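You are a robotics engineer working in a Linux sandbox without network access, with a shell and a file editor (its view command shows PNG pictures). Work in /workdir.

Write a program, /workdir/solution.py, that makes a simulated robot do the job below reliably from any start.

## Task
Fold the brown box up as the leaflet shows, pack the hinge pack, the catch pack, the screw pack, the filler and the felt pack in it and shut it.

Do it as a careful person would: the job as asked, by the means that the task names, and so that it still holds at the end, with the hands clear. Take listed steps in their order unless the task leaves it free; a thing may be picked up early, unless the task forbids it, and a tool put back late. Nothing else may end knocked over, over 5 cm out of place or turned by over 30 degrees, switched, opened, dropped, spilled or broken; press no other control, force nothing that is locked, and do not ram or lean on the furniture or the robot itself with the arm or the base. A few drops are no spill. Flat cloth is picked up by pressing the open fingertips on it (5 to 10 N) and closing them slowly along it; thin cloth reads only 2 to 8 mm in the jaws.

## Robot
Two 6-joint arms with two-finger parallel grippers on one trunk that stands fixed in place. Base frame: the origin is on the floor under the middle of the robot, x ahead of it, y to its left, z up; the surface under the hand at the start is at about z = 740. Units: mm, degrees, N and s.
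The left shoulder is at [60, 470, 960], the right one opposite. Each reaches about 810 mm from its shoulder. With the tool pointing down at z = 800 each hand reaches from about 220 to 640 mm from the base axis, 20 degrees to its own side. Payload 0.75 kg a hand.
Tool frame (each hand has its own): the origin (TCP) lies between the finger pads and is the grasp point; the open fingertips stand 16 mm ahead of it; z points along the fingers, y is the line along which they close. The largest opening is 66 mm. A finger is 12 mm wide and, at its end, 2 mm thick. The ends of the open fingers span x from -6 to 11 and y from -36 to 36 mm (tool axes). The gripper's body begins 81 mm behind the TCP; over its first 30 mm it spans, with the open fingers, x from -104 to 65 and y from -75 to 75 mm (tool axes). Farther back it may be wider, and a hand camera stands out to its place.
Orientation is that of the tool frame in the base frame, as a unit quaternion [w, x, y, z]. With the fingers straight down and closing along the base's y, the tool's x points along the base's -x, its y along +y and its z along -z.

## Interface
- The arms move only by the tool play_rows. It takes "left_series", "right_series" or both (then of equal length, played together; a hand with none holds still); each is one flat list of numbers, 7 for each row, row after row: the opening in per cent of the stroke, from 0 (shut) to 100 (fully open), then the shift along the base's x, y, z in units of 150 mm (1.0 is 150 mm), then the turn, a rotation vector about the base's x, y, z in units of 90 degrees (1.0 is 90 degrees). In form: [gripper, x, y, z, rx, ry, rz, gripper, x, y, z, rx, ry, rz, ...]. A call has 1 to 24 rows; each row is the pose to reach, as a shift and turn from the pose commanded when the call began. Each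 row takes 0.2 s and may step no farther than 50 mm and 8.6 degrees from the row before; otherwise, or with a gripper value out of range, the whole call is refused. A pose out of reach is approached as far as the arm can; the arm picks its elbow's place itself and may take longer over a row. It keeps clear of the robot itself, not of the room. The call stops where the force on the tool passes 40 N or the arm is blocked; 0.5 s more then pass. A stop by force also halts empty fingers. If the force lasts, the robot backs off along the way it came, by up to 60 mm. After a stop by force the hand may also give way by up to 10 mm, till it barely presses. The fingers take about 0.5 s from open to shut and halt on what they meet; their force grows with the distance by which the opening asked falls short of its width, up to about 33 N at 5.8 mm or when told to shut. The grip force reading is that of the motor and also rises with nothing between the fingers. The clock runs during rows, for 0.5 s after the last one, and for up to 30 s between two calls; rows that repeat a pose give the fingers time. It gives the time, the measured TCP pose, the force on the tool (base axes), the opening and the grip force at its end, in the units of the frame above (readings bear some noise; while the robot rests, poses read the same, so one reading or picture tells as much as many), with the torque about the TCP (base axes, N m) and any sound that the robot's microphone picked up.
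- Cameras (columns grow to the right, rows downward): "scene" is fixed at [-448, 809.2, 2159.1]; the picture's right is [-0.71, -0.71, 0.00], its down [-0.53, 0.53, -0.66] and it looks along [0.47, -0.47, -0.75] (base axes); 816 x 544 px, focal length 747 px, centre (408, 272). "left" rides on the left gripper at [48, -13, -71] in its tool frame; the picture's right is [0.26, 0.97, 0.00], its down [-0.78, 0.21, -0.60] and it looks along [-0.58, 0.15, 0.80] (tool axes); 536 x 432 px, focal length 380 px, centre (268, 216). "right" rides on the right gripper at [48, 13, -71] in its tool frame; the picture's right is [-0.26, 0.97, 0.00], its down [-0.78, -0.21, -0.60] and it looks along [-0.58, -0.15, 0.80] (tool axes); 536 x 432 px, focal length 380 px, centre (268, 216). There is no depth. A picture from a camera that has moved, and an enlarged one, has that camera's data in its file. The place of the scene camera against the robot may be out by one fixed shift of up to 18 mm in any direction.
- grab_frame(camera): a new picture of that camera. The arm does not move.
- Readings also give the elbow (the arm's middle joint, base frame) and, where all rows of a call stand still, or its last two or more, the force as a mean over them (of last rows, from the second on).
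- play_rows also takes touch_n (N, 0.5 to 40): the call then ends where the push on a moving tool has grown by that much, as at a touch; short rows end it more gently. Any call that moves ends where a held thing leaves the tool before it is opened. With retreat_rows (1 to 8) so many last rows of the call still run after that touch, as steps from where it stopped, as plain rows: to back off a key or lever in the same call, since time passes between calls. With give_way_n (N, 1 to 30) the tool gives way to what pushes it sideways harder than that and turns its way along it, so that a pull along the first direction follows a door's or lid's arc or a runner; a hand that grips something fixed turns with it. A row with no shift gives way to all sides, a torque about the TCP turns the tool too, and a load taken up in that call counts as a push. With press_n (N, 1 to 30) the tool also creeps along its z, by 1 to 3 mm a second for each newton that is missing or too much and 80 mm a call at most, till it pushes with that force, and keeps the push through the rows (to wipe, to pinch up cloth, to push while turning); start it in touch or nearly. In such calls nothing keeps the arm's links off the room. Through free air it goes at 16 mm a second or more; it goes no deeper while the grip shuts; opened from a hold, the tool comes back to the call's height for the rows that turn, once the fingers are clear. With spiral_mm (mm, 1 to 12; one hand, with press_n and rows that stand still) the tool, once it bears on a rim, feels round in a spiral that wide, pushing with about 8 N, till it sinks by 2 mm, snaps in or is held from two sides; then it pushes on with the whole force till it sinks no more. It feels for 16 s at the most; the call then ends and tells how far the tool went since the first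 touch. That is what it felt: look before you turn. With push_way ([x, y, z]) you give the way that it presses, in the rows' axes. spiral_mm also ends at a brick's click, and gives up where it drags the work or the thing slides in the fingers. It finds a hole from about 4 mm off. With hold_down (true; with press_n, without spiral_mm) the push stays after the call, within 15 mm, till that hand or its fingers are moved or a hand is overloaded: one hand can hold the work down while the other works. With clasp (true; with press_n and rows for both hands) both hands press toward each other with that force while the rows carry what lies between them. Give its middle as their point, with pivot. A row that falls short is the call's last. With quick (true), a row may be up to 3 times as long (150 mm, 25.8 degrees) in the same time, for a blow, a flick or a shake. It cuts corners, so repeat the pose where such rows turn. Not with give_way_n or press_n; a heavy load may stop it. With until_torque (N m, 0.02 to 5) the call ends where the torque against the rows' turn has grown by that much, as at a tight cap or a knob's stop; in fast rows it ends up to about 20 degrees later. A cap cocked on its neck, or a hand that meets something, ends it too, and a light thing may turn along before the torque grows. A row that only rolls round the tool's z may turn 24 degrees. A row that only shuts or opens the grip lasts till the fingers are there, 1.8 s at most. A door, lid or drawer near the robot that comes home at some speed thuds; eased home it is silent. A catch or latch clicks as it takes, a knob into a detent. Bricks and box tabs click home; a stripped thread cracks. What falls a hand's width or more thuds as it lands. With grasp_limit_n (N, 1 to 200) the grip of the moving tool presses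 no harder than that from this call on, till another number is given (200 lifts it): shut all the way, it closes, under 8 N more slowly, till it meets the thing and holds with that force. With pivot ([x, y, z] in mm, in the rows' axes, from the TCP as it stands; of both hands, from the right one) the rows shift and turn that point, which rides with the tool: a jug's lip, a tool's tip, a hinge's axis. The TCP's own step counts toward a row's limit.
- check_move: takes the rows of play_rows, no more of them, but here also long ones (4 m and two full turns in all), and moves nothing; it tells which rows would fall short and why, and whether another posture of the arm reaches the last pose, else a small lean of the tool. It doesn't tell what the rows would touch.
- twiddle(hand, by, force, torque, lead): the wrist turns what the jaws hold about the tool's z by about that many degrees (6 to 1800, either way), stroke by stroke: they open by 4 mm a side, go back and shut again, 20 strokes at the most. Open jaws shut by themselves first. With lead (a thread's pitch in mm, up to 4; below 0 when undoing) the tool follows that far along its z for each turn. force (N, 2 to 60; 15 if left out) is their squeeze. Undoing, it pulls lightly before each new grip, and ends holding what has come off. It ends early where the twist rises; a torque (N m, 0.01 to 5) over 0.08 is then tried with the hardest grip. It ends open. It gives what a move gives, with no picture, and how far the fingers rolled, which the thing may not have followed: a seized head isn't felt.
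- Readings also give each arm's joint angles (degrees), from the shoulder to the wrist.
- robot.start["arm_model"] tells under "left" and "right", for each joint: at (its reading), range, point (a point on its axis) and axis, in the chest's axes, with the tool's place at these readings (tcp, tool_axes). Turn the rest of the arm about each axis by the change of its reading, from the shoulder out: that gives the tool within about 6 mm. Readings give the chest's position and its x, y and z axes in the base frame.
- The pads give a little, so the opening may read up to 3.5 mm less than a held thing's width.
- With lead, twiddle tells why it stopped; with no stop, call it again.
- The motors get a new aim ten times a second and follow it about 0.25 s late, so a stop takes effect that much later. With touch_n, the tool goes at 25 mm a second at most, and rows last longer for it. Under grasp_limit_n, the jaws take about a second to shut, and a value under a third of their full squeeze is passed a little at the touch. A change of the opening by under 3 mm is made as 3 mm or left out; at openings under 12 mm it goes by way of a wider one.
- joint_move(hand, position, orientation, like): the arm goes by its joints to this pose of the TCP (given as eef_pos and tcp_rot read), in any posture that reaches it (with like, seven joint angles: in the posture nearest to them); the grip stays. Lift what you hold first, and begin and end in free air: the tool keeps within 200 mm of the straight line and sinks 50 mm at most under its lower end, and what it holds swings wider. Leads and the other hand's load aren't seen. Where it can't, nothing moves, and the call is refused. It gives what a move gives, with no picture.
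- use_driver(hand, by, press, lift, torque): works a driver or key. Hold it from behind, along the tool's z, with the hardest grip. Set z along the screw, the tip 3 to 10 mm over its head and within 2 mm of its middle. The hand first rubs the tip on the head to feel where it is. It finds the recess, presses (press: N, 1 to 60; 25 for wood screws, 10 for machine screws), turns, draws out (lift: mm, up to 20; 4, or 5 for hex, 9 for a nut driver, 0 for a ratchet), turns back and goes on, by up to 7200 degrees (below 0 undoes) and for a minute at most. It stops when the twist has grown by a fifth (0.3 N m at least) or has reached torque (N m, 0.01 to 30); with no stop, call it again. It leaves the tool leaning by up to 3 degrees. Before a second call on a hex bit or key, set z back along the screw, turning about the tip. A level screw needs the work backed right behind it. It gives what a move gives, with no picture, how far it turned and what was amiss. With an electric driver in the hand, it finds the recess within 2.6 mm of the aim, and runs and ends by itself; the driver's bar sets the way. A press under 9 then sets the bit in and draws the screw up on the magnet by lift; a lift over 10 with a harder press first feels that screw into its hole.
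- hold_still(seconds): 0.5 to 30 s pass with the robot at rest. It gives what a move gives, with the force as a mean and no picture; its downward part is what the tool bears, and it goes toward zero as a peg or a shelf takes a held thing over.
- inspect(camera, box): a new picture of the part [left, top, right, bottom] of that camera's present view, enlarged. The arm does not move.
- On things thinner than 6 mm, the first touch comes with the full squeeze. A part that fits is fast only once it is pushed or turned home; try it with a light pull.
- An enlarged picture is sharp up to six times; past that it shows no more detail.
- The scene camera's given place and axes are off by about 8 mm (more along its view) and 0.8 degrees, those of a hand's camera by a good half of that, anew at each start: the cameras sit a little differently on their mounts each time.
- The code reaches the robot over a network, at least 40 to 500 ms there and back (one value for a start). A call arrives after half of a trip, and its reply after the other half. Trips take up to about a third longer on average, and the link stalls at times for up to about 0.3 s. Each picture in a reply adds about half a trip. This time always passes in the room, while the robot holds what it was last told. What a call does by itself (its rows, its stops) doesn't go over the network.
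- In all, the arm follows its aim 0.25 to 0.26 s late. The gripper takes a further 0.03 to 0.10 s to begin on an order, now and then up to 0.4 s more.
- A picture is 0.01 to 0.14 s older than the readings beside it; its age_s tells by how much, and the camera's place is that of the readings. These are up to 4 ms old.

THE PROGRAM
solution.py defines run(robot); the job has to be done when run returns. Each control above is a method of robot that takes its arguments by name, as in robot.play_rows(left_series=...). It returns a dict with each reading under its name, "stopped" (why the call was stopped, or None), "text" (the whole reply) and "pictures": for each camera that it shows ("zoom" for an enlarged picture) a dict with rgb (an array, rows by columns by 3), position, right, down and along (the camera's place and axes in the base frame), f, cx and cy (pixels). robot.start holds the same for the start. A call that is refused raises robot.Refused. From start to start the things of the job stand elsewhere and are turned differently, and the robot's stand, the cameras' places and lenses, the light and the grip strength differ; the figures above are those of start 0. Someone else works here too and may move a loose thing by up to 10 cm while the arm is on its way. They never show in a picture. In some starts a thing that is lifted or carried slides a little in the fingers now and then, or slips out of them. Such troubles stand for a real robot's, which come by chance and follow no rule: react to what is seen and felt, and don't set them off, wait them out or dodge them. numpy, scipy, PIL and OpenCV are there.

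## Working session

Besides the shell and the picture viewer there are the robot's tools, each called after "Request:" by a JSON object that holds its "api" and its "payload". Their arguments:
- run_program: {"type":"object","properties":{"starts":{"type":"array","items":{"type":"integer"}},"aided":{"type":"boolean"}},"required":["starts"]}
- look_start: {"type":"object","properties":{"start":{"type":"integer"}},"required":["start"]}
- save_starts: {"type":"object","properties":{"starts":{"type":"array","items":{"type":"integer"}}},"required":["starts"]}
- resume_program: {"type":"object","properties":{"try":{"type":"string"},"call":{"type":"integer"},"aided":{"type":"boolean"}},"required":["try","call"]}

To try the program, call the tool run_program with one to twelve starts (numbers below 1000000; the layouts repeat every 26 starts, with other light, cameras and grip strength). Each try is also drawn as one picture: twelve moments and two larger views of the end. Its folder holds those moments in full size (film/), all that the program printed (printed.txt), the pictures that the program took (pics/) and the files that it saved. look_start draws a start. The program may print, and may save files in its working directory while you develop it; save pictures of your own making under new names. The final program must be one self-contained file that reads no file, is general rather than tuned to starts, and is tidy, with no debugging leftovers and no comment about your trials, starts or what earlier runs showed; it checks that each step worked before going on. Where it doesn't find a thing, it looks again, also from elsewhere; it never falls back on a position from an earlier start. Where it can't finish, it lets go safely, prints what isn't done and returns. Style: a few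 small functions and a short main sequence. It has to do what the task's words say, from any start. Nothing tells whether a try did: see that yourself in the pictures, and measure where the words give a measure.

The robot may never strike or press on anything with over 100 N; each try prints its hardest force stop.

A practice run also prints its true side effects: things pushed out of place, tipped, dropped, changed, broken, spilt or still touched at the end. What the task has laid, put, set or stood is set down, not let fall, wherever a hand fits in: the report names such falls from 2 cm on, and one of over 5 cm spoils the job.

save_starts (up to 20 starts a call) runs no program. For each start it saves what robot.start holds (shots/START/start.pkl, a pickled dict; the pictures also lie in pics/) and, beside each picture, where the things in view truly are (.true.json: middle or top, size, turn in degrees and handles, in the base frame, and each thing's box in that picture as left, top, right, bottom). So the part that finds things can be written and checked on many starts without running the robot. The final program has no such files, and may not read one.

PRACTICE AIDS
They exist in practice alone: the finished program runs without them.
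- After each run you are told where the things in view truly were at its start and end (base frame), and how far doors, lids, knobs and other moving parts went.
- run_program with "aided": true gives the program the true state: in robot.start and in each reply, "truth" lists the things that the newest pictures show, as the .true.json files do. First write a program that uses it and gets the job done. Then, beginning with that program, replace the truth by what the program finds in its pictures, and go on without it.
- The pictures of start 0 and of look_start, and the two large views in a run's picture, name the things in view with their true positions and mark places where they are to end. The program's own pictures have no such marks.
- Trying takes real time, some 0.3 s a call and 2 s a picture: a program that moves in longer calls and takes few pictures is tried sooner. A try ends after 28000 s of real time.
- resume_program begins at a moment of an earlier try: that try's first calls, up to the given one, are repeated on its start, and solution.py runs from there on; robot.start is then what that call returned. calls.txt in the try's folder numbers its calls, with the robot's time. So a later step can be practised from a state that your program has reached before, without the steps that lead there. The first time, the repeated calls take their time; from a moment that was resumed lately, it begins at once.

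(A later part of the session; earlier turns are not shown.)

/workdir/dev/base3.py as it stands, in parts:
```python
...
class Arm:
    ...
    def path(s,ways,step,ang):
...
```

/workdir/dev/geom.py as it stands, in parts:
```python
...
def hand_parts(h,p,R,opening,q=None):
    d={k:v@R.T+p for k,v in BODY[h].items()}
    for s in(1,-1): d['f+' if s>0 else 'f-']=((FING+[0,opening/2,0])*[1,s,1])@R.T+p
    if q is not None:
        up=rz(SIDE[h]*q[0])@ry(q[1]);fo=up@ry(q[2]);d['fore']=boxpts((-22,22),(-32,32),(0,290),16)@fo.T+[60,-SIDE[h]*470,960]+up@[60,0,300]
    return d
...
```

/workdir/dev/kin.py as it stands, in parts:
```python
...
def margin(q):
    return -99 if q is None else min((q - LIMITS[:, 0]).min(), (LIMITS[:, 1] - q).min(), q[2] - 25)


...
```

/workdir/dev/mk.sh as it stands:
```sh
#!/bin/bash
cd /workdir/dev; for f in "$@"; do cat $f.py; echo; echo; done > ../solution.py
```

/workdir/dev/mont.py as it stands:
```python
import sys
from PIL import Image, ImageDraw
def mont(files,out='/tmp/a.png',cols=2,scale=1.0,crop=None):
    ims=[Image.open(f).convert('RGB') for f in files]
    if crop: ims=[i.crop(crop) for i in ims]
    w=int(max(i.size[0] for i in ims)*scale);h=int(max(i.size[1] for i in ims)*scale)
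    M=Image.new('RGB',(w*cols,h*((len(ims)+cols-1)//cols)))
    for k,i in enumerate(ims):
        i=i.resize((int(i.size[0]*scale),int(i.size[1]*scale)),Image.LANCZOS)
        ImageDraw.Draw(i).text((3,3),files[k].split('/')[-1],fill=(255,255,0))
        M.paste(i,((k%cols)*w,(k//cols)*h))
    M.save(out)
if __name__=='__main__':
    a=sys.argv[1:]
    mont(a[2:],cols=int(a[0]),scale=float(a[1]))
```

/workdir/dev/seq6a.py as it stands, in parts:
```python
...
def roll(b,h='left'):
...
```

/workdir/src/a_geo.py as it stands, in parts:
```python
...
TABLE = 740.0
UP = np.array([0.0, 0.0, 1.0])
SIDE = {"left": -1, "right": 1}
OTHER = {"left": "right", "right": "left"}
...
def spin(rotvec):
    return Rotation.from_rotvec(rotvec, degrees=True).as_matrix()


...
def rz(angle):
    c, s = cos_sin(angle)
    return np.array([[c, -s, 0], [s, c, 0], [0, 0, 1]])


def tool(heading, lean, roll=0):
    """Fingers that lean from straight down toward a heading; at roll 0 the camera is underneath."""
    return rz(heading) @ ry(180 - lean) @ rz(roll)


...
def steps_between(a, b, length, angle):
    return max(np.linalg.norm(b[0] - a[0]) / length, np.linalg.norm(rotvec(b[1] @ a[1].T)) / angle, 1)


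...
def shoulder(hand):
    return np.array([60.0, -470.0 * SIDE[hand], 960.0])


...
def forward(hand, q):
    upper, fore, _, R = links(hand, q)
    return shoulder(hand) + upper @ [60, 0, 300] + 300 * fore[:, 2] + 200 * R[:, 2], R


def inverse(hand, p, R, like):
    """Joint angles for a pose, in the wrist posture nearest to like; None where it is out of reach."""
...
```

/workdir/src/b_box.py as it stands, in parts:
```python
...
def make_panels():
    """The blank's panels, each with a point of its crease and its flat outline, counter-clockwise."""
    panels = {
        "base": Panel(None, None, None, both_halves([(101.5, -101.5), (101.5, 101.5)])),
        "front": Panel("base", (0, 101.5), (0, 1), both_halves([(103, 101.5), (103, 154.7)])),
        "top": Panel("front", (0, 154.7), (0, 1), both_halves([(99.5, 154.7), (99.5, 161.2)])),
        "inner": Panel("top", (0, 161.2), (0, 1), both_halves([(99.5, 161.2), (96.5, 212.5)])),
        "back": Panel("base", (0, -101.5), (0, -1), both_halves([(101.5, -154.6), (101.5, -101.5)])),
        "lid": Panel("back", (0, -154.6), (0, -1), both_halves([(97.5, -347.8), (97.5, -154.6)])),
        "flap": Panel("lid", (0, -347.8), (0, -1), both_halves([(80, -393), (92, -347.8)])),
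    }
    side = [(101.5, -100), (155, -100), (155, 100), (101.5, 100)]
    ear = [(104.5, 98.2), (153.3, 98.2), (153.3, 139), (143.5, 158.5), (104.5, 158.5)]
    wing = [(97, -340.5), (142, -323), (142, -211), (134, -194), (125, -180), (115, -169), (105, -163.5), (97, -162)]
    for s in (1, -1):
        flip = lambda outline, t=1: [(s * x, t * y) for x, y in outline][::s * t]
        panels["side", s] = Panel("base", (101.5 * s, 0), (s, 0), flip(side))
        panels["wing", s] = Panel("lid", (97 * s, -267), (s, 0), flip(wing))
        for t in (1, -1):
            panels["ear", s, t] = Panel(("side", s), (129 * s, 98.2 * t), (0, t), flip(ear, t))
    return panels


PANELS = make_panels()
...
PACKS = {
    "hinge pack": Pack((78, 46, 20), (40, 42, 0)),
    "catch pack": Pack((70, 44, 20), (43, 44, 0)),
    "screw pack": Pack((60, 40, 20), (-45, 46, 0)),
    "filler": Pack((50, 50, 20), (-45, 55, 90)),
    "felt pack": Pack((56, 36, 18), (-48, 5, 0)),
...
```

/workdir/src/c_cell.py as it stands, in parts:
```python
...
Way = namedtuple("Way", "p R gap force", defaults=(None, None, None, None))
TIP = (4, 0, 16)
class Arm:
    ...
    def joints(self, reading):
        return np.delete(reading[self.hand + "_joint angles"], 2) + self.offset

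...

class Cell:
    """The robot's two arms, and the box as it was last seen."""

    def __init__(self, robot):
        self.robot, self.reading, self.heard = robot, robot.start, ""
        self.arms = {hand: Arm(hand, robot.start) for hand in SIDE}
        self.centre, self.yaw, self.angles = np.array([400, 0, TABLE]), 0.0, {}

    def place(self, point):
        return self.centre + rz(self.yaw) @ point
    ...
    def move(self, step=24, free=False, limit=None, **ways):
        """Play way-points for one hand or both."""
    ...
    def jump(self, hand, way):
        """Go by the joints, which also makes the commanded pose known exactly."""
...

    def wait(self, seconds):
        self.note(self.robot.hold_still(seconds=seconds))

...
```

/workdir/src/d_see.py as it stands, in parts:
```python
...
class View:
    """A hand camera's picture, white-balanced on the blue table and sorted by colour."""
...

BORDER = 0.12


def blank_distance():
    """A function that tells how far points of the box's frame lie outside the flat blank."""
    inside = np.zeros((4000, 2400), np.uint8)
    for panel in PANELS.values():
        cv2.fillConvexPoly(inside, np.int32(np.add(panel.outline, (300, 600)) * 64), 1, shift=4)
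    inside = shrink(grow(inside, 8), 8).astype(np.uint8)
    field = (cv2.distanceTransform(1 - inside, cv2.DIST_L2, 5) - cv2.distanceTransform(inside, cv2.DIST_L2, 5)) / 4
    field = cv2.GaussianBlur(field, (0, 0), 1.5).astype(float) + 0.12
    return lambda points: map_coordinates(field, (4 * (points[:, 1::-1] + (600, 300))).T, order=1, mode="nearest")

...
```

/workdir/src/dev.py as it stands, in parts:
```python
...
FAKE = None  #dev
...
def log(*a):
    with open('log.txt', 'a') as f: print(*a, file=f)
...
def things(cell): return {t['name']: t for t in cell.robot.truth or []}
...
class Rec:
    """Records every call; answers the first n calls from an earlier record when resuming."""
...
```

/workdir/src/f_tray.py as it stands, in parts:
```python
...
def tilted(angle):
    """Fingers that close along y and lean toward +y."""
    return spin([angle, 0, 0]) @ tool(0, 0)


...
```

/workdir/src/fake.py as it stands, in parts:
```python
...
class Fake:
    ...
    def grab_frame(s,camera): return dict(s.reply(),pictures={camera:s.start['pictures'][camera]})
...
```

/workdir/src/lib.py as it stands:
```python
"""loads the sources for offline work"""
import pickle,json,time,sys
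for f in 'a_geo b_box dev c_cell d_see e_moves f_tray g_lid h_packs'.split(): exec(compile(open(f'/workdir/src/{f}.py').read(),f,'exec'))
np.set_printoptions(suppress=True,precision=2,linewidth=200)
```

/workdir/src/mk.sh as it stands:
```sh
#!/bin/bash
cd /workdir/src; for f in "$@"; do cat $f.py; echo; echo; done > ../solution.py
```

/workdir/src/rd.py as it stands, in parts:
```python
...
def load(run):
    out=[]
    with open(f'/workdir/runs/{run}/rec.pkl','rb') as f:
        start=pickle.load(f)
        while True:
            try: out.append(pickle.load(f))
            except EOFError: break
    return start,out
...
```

View /tmp/a.png

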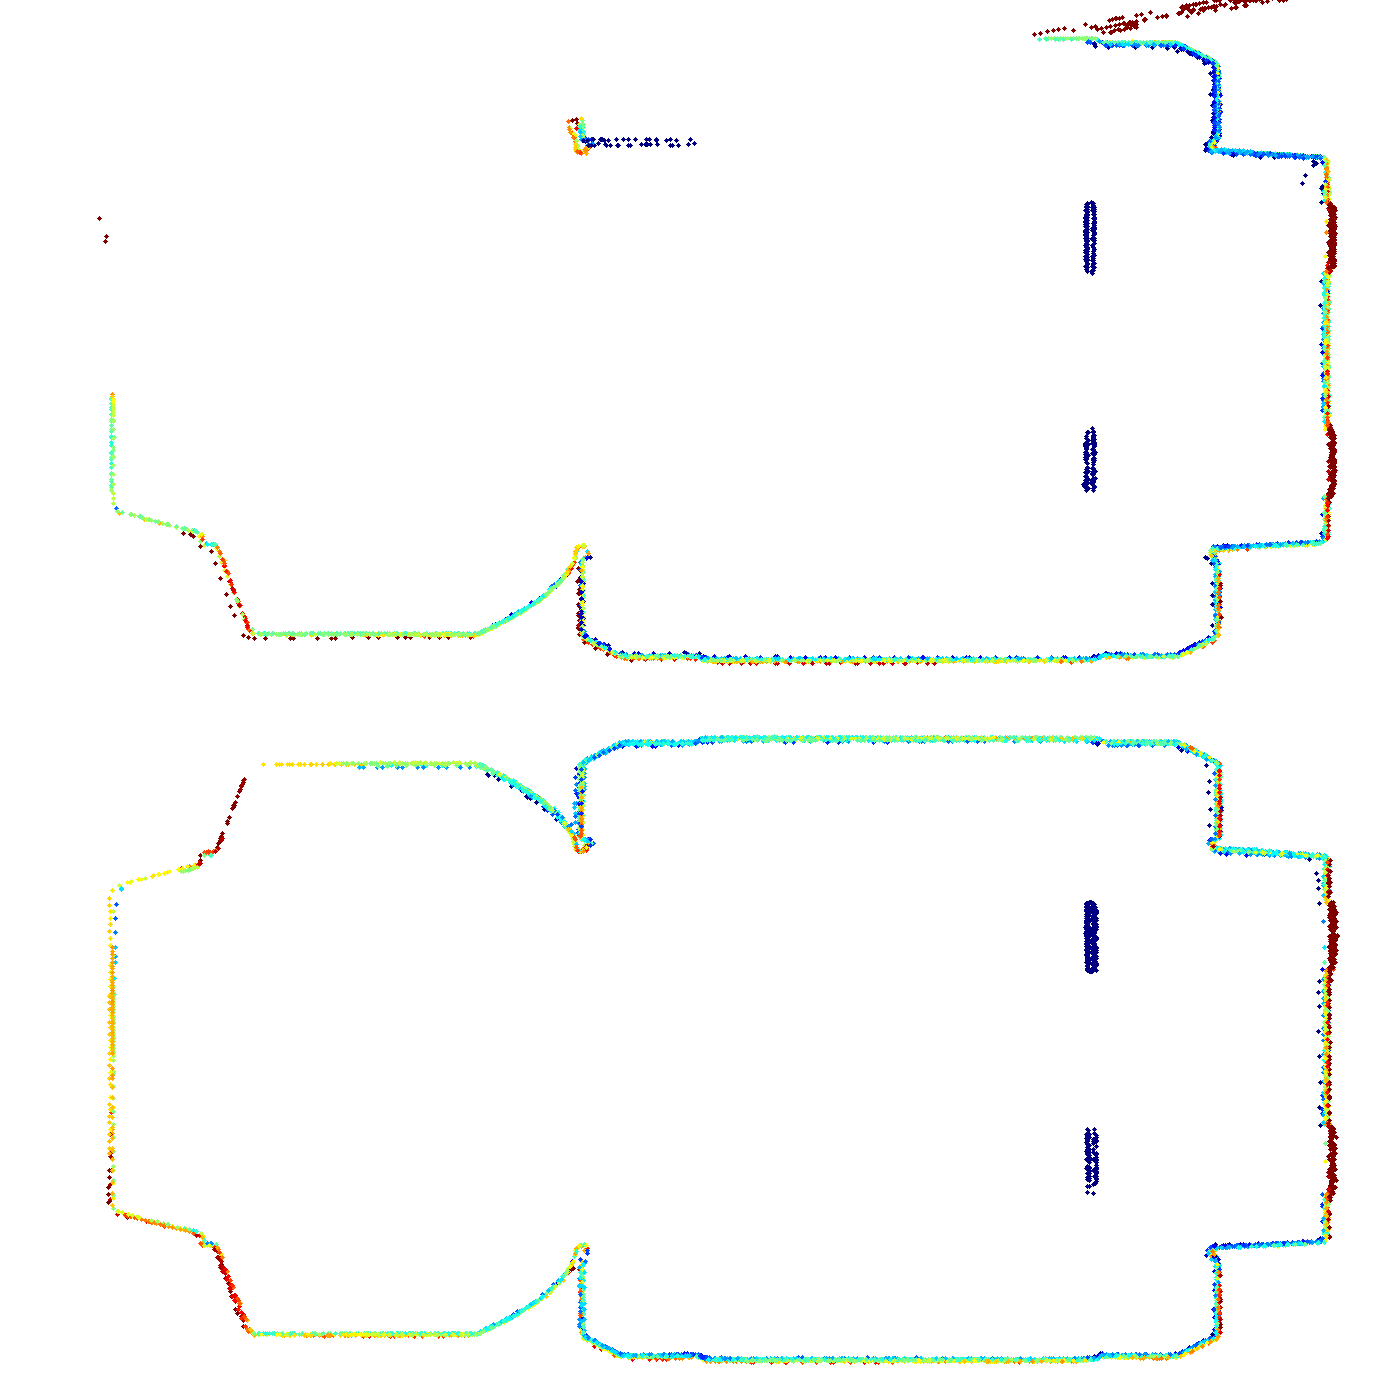

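```bash
cd /workdir/src; sed -i 's/wing = \[(97, -340.5), (142, -323)/wing = [(97, -342), (142, -324.5)/' b_box.py; cat > /tmp/tour.py <<'E'
exec(open('/workdir/src/lib.py').read())
sys.path.insert(0,'/workdir/dev');from geom import hand_parts,margin
import itertools
dist=blank_distance()
O=[]
for P in PANELS.values():
    o=np.array(P.outline,float)
    for a,b in zip(o,np.roll(o,-1,0)):
        L=np.linalg.norm(b-a);n=np.array([b[1]-a[1],a[0]-b[0]])/L
        for s in np.arange(4,L,8):
            p=a+(b-a)*s/L
            if dist(np.array([[*(p+3*n),0]]))[0]>2.5: O.append([*p,*n])
O=np.array(O);O=O[(O[:,0]>-110)]
spread=np.array([1.5,1,1,3,2,3,6,6,4,3,3,3,.5,.5,.5,60,60,20])
def cam(hand,q,x,n=np.zeros(6)):
    s=-SIDE[hand];p,R=forward(hand,q+x[:6]);M=np.array([[.26*s,.97,0],[-.78,.21*s,-.6],[-.58,.15*s,.8]]).T
    return p+x[6:9]+R@([48,-13*s,-71]+x[9:12])+n[:3],spin(n[3:])@R@spin(x[12:15])@M
def info(hand,q,c,yaw):
    W=np.c_[O[:,:2],0*O[:,0]]@rz(yaw).T+[*c,740];e,A=cam(hand,q,np.zeros(18));S=(W-e)@A;uv=380*S[:,:2]/S[:,2:]
    ok=(S[:,2]>30)&(abs(uv[:,0])<262)&(abs(uv[:,1])<210)&((uv[:,1]<-30)|(abs(uv[:,0])<70))&(np.linalg.norm(W-e,axis=1)<2.2*(e[2]-740))
    if ok.sum()<8: return np.zeros((18,18)),0
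    S=S[ok];N=O[ok,2:]
    def f(x,n):
        e,A=cam(hand,q,x,n);r=S@A.T;P=e+r*(740-e[2])/r[:,2:];return (((P-[*(c+x[15:17]),740])@rz(yaw+x[17]))[:,:2]*N).sum(1)
    r0=f(np.zeros(18),np.zeros(6));J=np.array([f(1e-3*spread*k,np.zeros(6))-r0 for k in np.eye(18)]).T*1e3
    K=np.array([f(np.zeros(18),1e-3*k*[.3,.3,.3,.07,.07,.07])-r0 for k in np.eye(6)]).T*1e3;K=np.c_[K,.3*S[:,2]/380]
    C=K@K.T+np.diag((1.5*S[:,2]/380)**2+.25);return J.T@np.linalg.solve(C,J),ok.sum()
def targets(hand,c):
    s=SIDE[hand];T=[]
    for p,R in (((405,0),tool(90*s,42)),((405,-200*s),tool(0,0)),((560,-50*s),tool(90*s,42)),((250,-30*s),tool(90*s,28)),((405,-100*s),tilted(55*s)),((450,-400*s),tool(0,0))):
        q=inverse(hand,np.array([*p,743])-R@TIP,R,[0,0,90,0,70,0])
        def f(x): p,R=forward(hand,q+x[:6]);return (p+R@TIP+x[6:9]-[*(c+x[15:17]),740])@rz(x[17])
        T.append(np.array([f(1e-3*spread*k)-f(np.zeros(18)) for k in np.eye(18)]).T*1e3)
    return np.vstack(T)
B=[(np.array([365.,-40]),-15),(np.array([490.,150]),10),(np.array([420.,60]),-25),(np.array([400.,150]),15),(np.array([480.,-40]),15)]
def pose(hand,x,y,z,h,l,r):
    s=-SIDE[hand];return np.array([x,s*y-30,740.+z]),tool(s*h,l,s*r)
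rng=np.random.default_rng(0);C=[]
while len(C)<900:
    k=(rng.choice([300,350,400,450]),rng.choice([50,100,150,200,250,300]),rng.choice([100,150,200,250]),rng.choice(np.arange(-180,180,30)),rng.choice([-45,-30,-15,0,15,30]),rng.choice([0,0,0,-45,45]))
    Q={}
    for h in SIDE:
        p,R=pose(h,*k);q=inverse(h,p,R,[0,0,90,0,70,0])
        if q is None or margin(q)<12 or q[4]<20 or abs(q[3])>110 or np.linalg.norm(p-200*R[:,2]-shoulder(h))>580: break
        P=np.vstack(list(hand_parts(h,p,R,66,q).values()))
        if P[:,0].max()>545 or P[:,2].min()<810 or np.hypot(np.maximum(P[:,0]-170,0),np.maximum(P[:,2]-833,0)).min()<50: break
        Q[h]=q
    else:
        I=[info(h,Q[h],*b) for h in SIDE for b in B]
        if np.mean([i[1] for i in I])>20: C.append((k,Q,np.array([i[0] for i in I])))
T=np.array([targets(h,b[0]) for h in SIDE for b in B])
def err(I): return np.sqrt(np.einsum('bij,bjk,bik->bi',T,np.linalg.inv(I+np.eye(18)),T))
cost=lambda I:(err(I)**2).mean()
S=[]
for n in range(12):
    S.append(min(range(len(C)),key=lambda i:cost(sum(C[j][2] for j in S+[i])) if i not in S else 1e9))
    if n in(7,9,11):
        for rep in range(2):
            for a in range(len(S)):
                base=sum(C[j][2] for j in S[:a]+S[a+1:]);S[a]=min(range(len(C)),key=lambda i:cost(base+C[i][2]) if i not in S[:a]+S[a+1:] else 1e9)
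        e=err(sum(C[j][2] for j in S));print(n+1,np.sqrt((e**2).mean()),e.max(0).reshape(-1,3).tolist().__repr__()[:0],e.mean(0).round(1))
        pickle.dump([C[j][:2] for j in S],open(f'/tmp/tour{n+1}.pkl','wb'))
        if n==9:
            for j in S: print(tuple(map(int,C[j][0])),C[j][1]['left'].round())
E
time python3 /tmp/tour.py
```

```text
8 0.5031517103191335  [0.5 0.5 0.5 0.4 0.3 0.5 0.5 0.4 0.6 0.5 0.7 0.5 0.5 0.5 0.5 0.6 0.4 0.6]
10 0.4423582517517399  [0.5 0.3 0.5 0.3 0.3 0.5 0.5 0.3 0.6 0.4 0.5 0.5 0.5 0.4 0.4 0.5 0.4 0.5]
(450, 50, 250, -60, 30, 0) [ 47.  29.  66.   8.  55. -16.]
(400, 300, 200, 90, -30, 45) [ 16.   6. 112.  34.  58.  44.]
(350, 100, 200, -120, -45, -45) [ 67.  50.  45. -37. 111. -13.]
(450, 50, 150, -60, 30, -45) [47. 34. 77. 10. 39. 26.]
(450, 300, 250, 120, -45, -45) [ 14.  -0. 116.  50.  42. 147.]
(400, 150, 150, 90, 30, 45) [ 53.  50.  49. -18. 105.  97.]
(350, 250, 150, -180, -45, -45) [ 59.   5. 132. -71.  40. -19.]
(450, 250, 150, -90, -45, 0) [ 45.  48.  58. -31. 107. -45.]
(350, 300, 100, 120, -45, 45) [ 19.   7. 146. 110.  29.  -8.]
(450, 200, 150, -120, -45, 45) [  53.   43.   68.  -41.   90. -104.]
12 0.39266715810021746  [0.4 0.3 0.4 0.3 0.3 0.4 0.4 0.3 0.5 0.4 0.5 0.4 0.4 0.4 0.4 0.4 0.3 0.5]
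real	2m1.411s
user	1m59.838s
sys	0m1.620s
```

```bash
cd /workdir/src; cat > /tmp/tour2.py <<'E'
exec(open('/workdir/src/lib.py').read())
sys.path.insert(0,'/workdir/dev');from geom import hand_parts,margin
import itertools
S=pickle.load(open('/tmp/tour10.pkl','rb'));Q=[((s[1]['left']+s[1]['right'])/2).round() for s in S]
home=inverse('left',np.array([400,330,1040.]),tool(-90,-15),[0,0,90,0,70,0]);print(home);Q=[home]+Q
def path(a,b):
    c=0;last=forward('left',a);xm=0;zm=1e9;ym=1e9
    for q in np.linspace(a,b,12):
        p=forward('left',q);c+=steps_between(last,p,24,5.5);last=p;P=np.vstack(list(hand_parts('left',*p,66,q).values()));xm=max(xm,P[:,0].max());zm=min(zm,P[:,2].min());ym=min(ym,P[:,1].min())
    return c,xm,zm,ym
D=np.array([[path(a,b) for b in Q] for a in Q]);W=D[...,0]+100*(D[...,1]>555)+100*(D[...,2]<800)
best=None;rng=np.random.default_rng(0);L=lambda o:W[[0]+o,o+[0]].sum()
for _ in range(200):
    o=list(rng.permutation(10)+1);imp=True
    while imp:
        imp=False
        for i,j in itertools.combinations(range(10),2):
            n=o[:i]+o[i:j+1][::-1]+o[j+1:]
            if L(n)<L(o)-1e-9:o=n;imp=True
    if best is None or L(o)<L(best):best=o
print(L(best));print(D[[0]+best,best+[0]].round());print([tuple(map(int,Q[i])) for i in best])
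E
python3 /tmp/tour2.py; python3 - <<'E'
import json
for n in (1,7):
    T=json.load(open(f'/workdir/shots/{n}/pics/000_scene.true.json'))['things']
    for t in T:
        if not t['name'].startswith('brown box '): print({k:v for k,v in t.items() if k!='box'})
E
```

```text
[ 29.42   5.98  87.63 -13.06  93.78 -60.6 ]
170.17979959312987
[[ 13. 512. 973.   3.]
 [ 12. 536. 856.   3.]
 [ 18. 537. 811.  13.]
 [ 18. 491. 811. 250.]
 [ 22. 500. 912. 262.]
 [ 14. 533. 859.   1.]
 [ 22. 501. 859. -66.]
 [ 13. 442. 859. -66.]
 [ 13. 481. 859.  36.]
 [ 14. 526. 859.  36.]
 [ 12. 526. 877.  69.]]
[(44, 25, 73, 10, 53, -20), (44, 31, 84, 13, 37, 21), (12, 7, 147, 103, 33, -8), (8, -1, 117, 51, 45, 142), (12, 5, 113, 34, 60, 40), (51, 44, 60, -19, 100, 97), (66, 43, 58, -37, 106, -11), (56, 2, 137, -74, 37, -18), (51, 39, 76, -42, 86, -103), (43, 44, 66, -32, 102, -45)]
{'name': 'brown box', 'centre': [407.0, 13.0, 741.0], 'size': [203.0, 203.0, 3.0], 'yaw': 170.0, 'tilt': 0, 'foot_top_z': [740.0, 743.0]}
{'name': 'hinge pack', 'centre': [354.0, 287.0, 750.0], 'size': [78.0, 46.0, 20.0], 'yaw': 129.0, 'tilt': 0, 'foot_top_z': [740.0, 760.0]}
{'name': 'catch pack', 'centre': [364.0, -473.0, 750.0], 'size': [70.0, 44.0, 20.0], 'yaw': -135.0, 'tilt': 0, 'foot_top_z': [740.0, 760.0]}
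{'name': 'screw pack', 'centre': [477.0, 304.0, 750.0], 'size': [60.0, 40.0, 20.0], 'yaw': -156.0, 'tilt': 0, 'foot_top_z': [740.0, 760.0]}
{'name': 'filler', 'centre': [455.0, -459.0, 750.0], 'size': [50.0, 50.0, 20.0], 'yaw': 169.0, 'tilt': 0, 'foot_top_z': [740.0, 760.0]}
{'name': 'felt pack', 'centre': [325.0, -393.0, 749.0], 'size': [56.0, 36.0, 18.0], 'yaw': 177.0, 'tilt': 0, 'foot_top_z': [740.0, 758.0]}
{'name': 'brown box', 'centre': [386.0, 116.0, 741.0], 'size': [203.0, 203.0, 3.0], 'yaw': 174.0, 'tilt': 0, 'foot_top_z': [740.0, 743.0]}
{'name': 'hinge pack', 'centre': [409.0, 421.0, 750.0], 'size': [78.0, 46.0, 20.0], 'yaw': 177.0, 'tilt': 0, 'foot_top_z': [740.0, 760.0]}
{'name': 'catch pack', 'centre': [625.0, -321.0, 750.0], 'size': [70.0, 44.0, 20.0], 'yaw': 171.0, 'tilt': 0, 'foot_top_z': [740.0, 760.0]}
{'name': 'screw pack', 'centre': [538.0, 436.0, 750.0], 'size': [60.0, 40.0, 20.0], 'yaw': 33.0, 'tilt': 0, 'foot_top_z': [740.0, 760.0]}
{'name': 'filler', 'centre': [660.0, -407.0, 750.0], 'size': [50.0, 50.0, 20.0], 'yaw': 132.0, 'tilt': 0, 'foot_top_z': [740.0, 760.0]}
{'name': 'felt pack', 'centre': [304.0, -437.0, 749.0], 'size': [56.0, 36.0, 18.0], 'yaw': -122.0, 'tilt': 0, 'foot_top_z': [740.0, 758.0]}
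```

```bash
cd /workdir; python3 dev/mont.py 2 1.0 shots/7/pics/000_scene.png shots/7/pics/000_left.png shots/7/pics/000_right.png shots/12/pics/000_right.png
```

```text
(no output)
```

View /tmp/a.png

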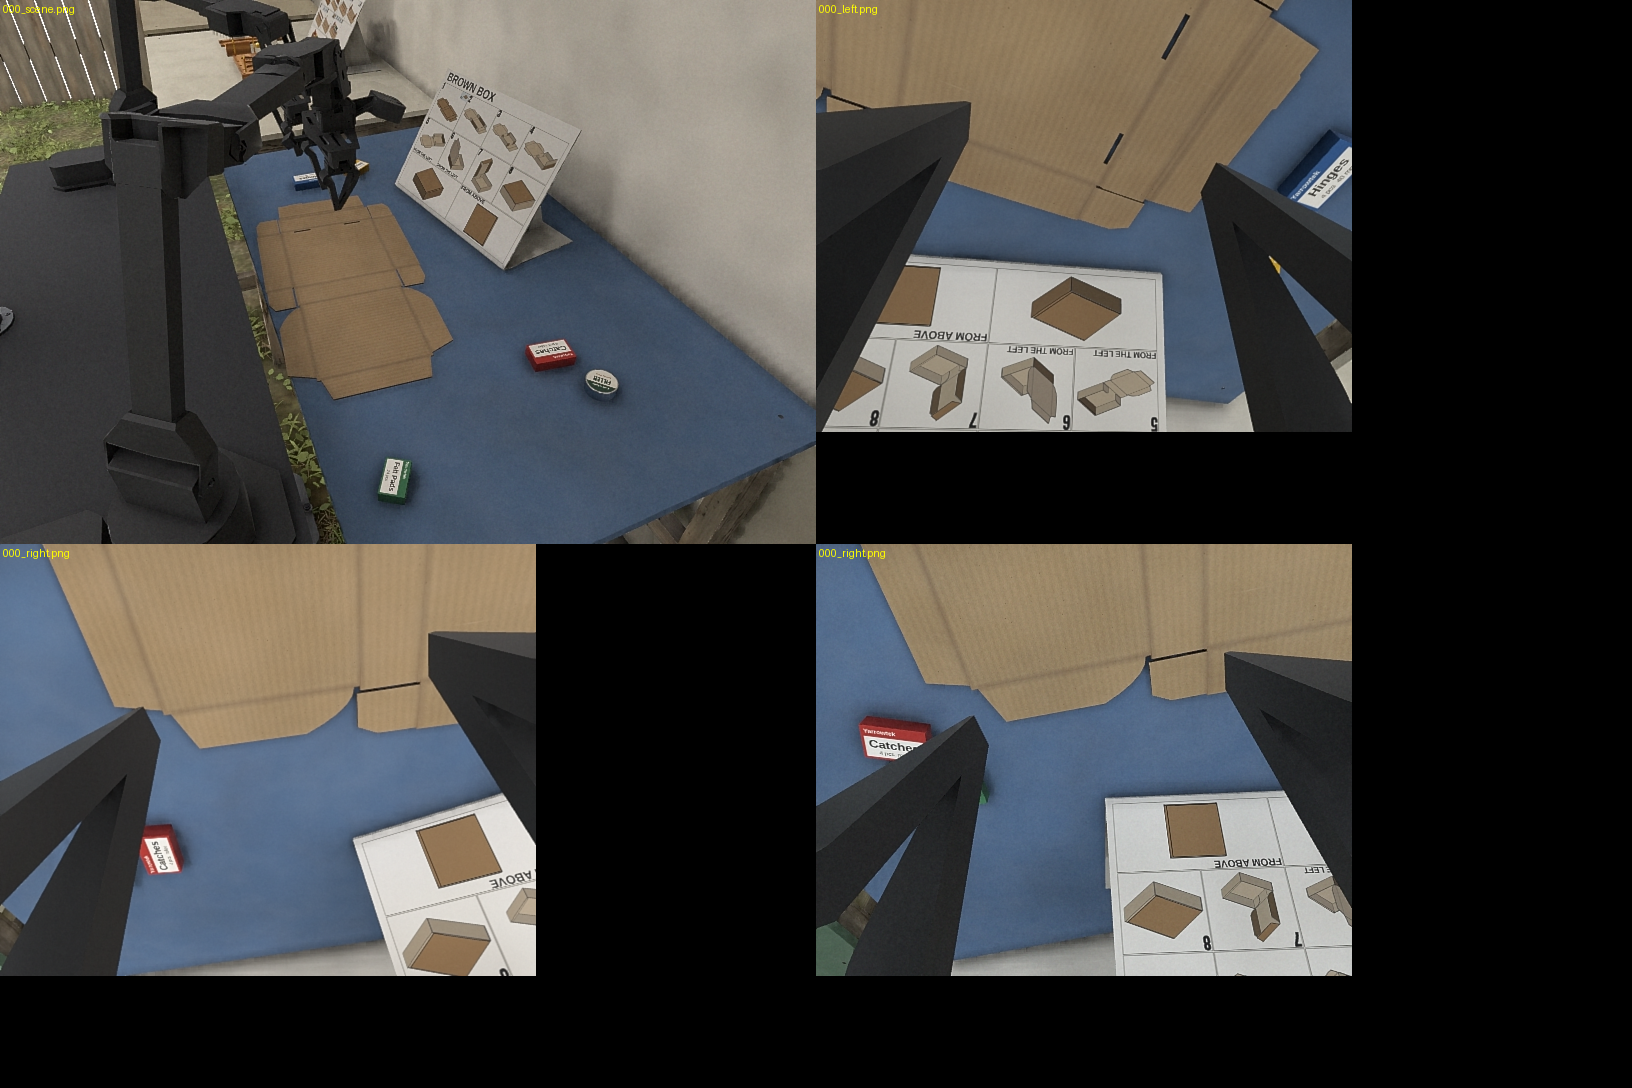

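```bash
cd /workdir/src; python3 - <<'E'
s=open('c_cell.py').read()
s=s.replace('''class Cell:
''','''class Mirror:
    """The robot as seen in a mirror that swaps left and right."""

    def __init__(self, robot, reading):
        self.robot, self.Refused, self.start = robot, robot.Refused, self.reflect(reading)

    def __getattr__(self, tool_name):
        return lambda **arguments: self.reflect(getattr(self.robot, tool_name)(**self.reflect(arguments)))

    def reflect(self, values):
        reflected = {}
        for key, value in values.items():
            if isinstance(value, dict):
                value = self.reflect(value)
            elif key in ("hand", "camera"):
                value = OTHER[value]
            elif key.endswith("series"):
                value = (np.reshape(value, (-1, 7)) * (1, 1, -1, 1, -1, 1, -1)).ravel().tolist()
            elif key.endswith(("tcp_rot", "orientation")):
                value = np.multiply(value, (1, -1, 1, -1)).tolist()
            elif key.endswith(("eef_pos", "ft_force", "position")) or "rgb" in values and key in ("right", "down", "along"):
                value = np.multiply(value, (1, -1, 1)).tolist()
            hand, *rest = key.partition("_")
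            reflected[key if "rgb" in values else "".join([OTHER.get(hand, hand), *rest])] = value
        return reflected


class Cell:
''')
s=s.replace('''    def wait(self, seconds):''','''    def swing(self, hand, q):
        """Go to a posture in a straight line of the joints."""
        self.move(**{hand: [Way(*forward(hand, step)) for step in np.linspace(self.arms[hand].q, q, 9)[1:]]})

    def wait(self, seconds):''')
open('c_cell.py','w').write(s)

s=open('d_see.py').read()
s=s.replace('''BORDER = 0.12

''','''BORDER = 0.12


def picture(cell, hand):
    return View(cell.arms[hand], cell.reading, cell.robot.grab_frame(camera=hand)["pictures"][hand])


def lookout(hand, x=400, y=330, height=300, heading=90, lean=-15):
    """An open hand high over its own side of the table."""
    return Way(np.array([x, -SIDE[hand] * y, TABLE + height]), tool(SIDE[hand] * heading, lean), 66, np.zeros(3))

''')
s+='''

TOUR = [(44, 25, 73, 10, 53, -20), (44, 31, 84, 13, 37, 21), (12, 7, 147, 103, 33, -8), (8, -1, 117, 51, 45, 142),
        (12, 5, 113, 34, 60, 40), (51, 44, 60, -19, 100, 97), (66, 43, 58, -37, 106, -11), (56, 2, 137, -74, 37, -18),
        (51, 39, 76, -42, 86, -103), (43, 44, 66, -32, 102, -45)]


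def tour(cell):
    """Look at the flat blank from many postures of each arm."""
    views = []
    for hand in SIDE:
        cell.jump(hand, lookout(hand))
    for hand in SIDE:
        for q in TOUR:
            cell.swing(hand, q)
            cell.wait(0.5)
            views.append(picture(cell, hand))
        cell.move(**{hand: [lookout(hand)]})
    return views
'''
open('d_see.py','w').write(s)
E
cat > t5.py <<'E'
def run(robot):
    rec = Rec(robot); cell = Cell(rec); V = tour(cell)
    for kw in ({}, dict(y=250), dict(y=330, lean=0, height=330), dict(x=330, y=300, heading=60, lean=-10, height=330),
               dict(x=330, y=420, heading=0, height=330), dict(x=480, y=420, heading=0, height=330), dict(x=520, y=420, heading=0, height=300, lean=10)):
        cell.move(**{h: [lookout(h, **kw)] for h in SIDE}); cell.wait(.5)
        for h in SIDE: picture(cell, h)
    if not FAKE: rec.grab_frame(camera='scene')
    T = {t['name']: t for t in rec.start['truth']}; T.update(things(cell))
    for name in PACKS:
        if name not in T: continue
        c = np.array(T[name]['centre']); h = 'left' if c[1] > 0 else 'right'; d = c - shoulder(h); hd = np.degrees(np.arctan2(d[1], d[0]))
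        for up, back in ((170, 40), (100, 30)):
            R = tool(hd, 0 if c[0] < 530 else 22)
            try: cell.move(**{h: [Way(c + up * UP - back * rz(hd)[:, 0] * (1 if c[0] < 530 else 3.2), R)]})
            except Trouble as e: log(e); continue
            cell.wait(.5); picture(cell, h)
        cell.move(**{h: [lookout(h, x=400, y=420, heading=0, height=250)]})
E
./mk.sh a_geo b_box dev c_cell d_see t5; for n in 0 7 12; do python3 fake.py $n | tail -8; done
```

```text
fake ok 159.50000000000009 127
fake ok 161.30000000000004 127
fake ok 162.50000000000009 127
```

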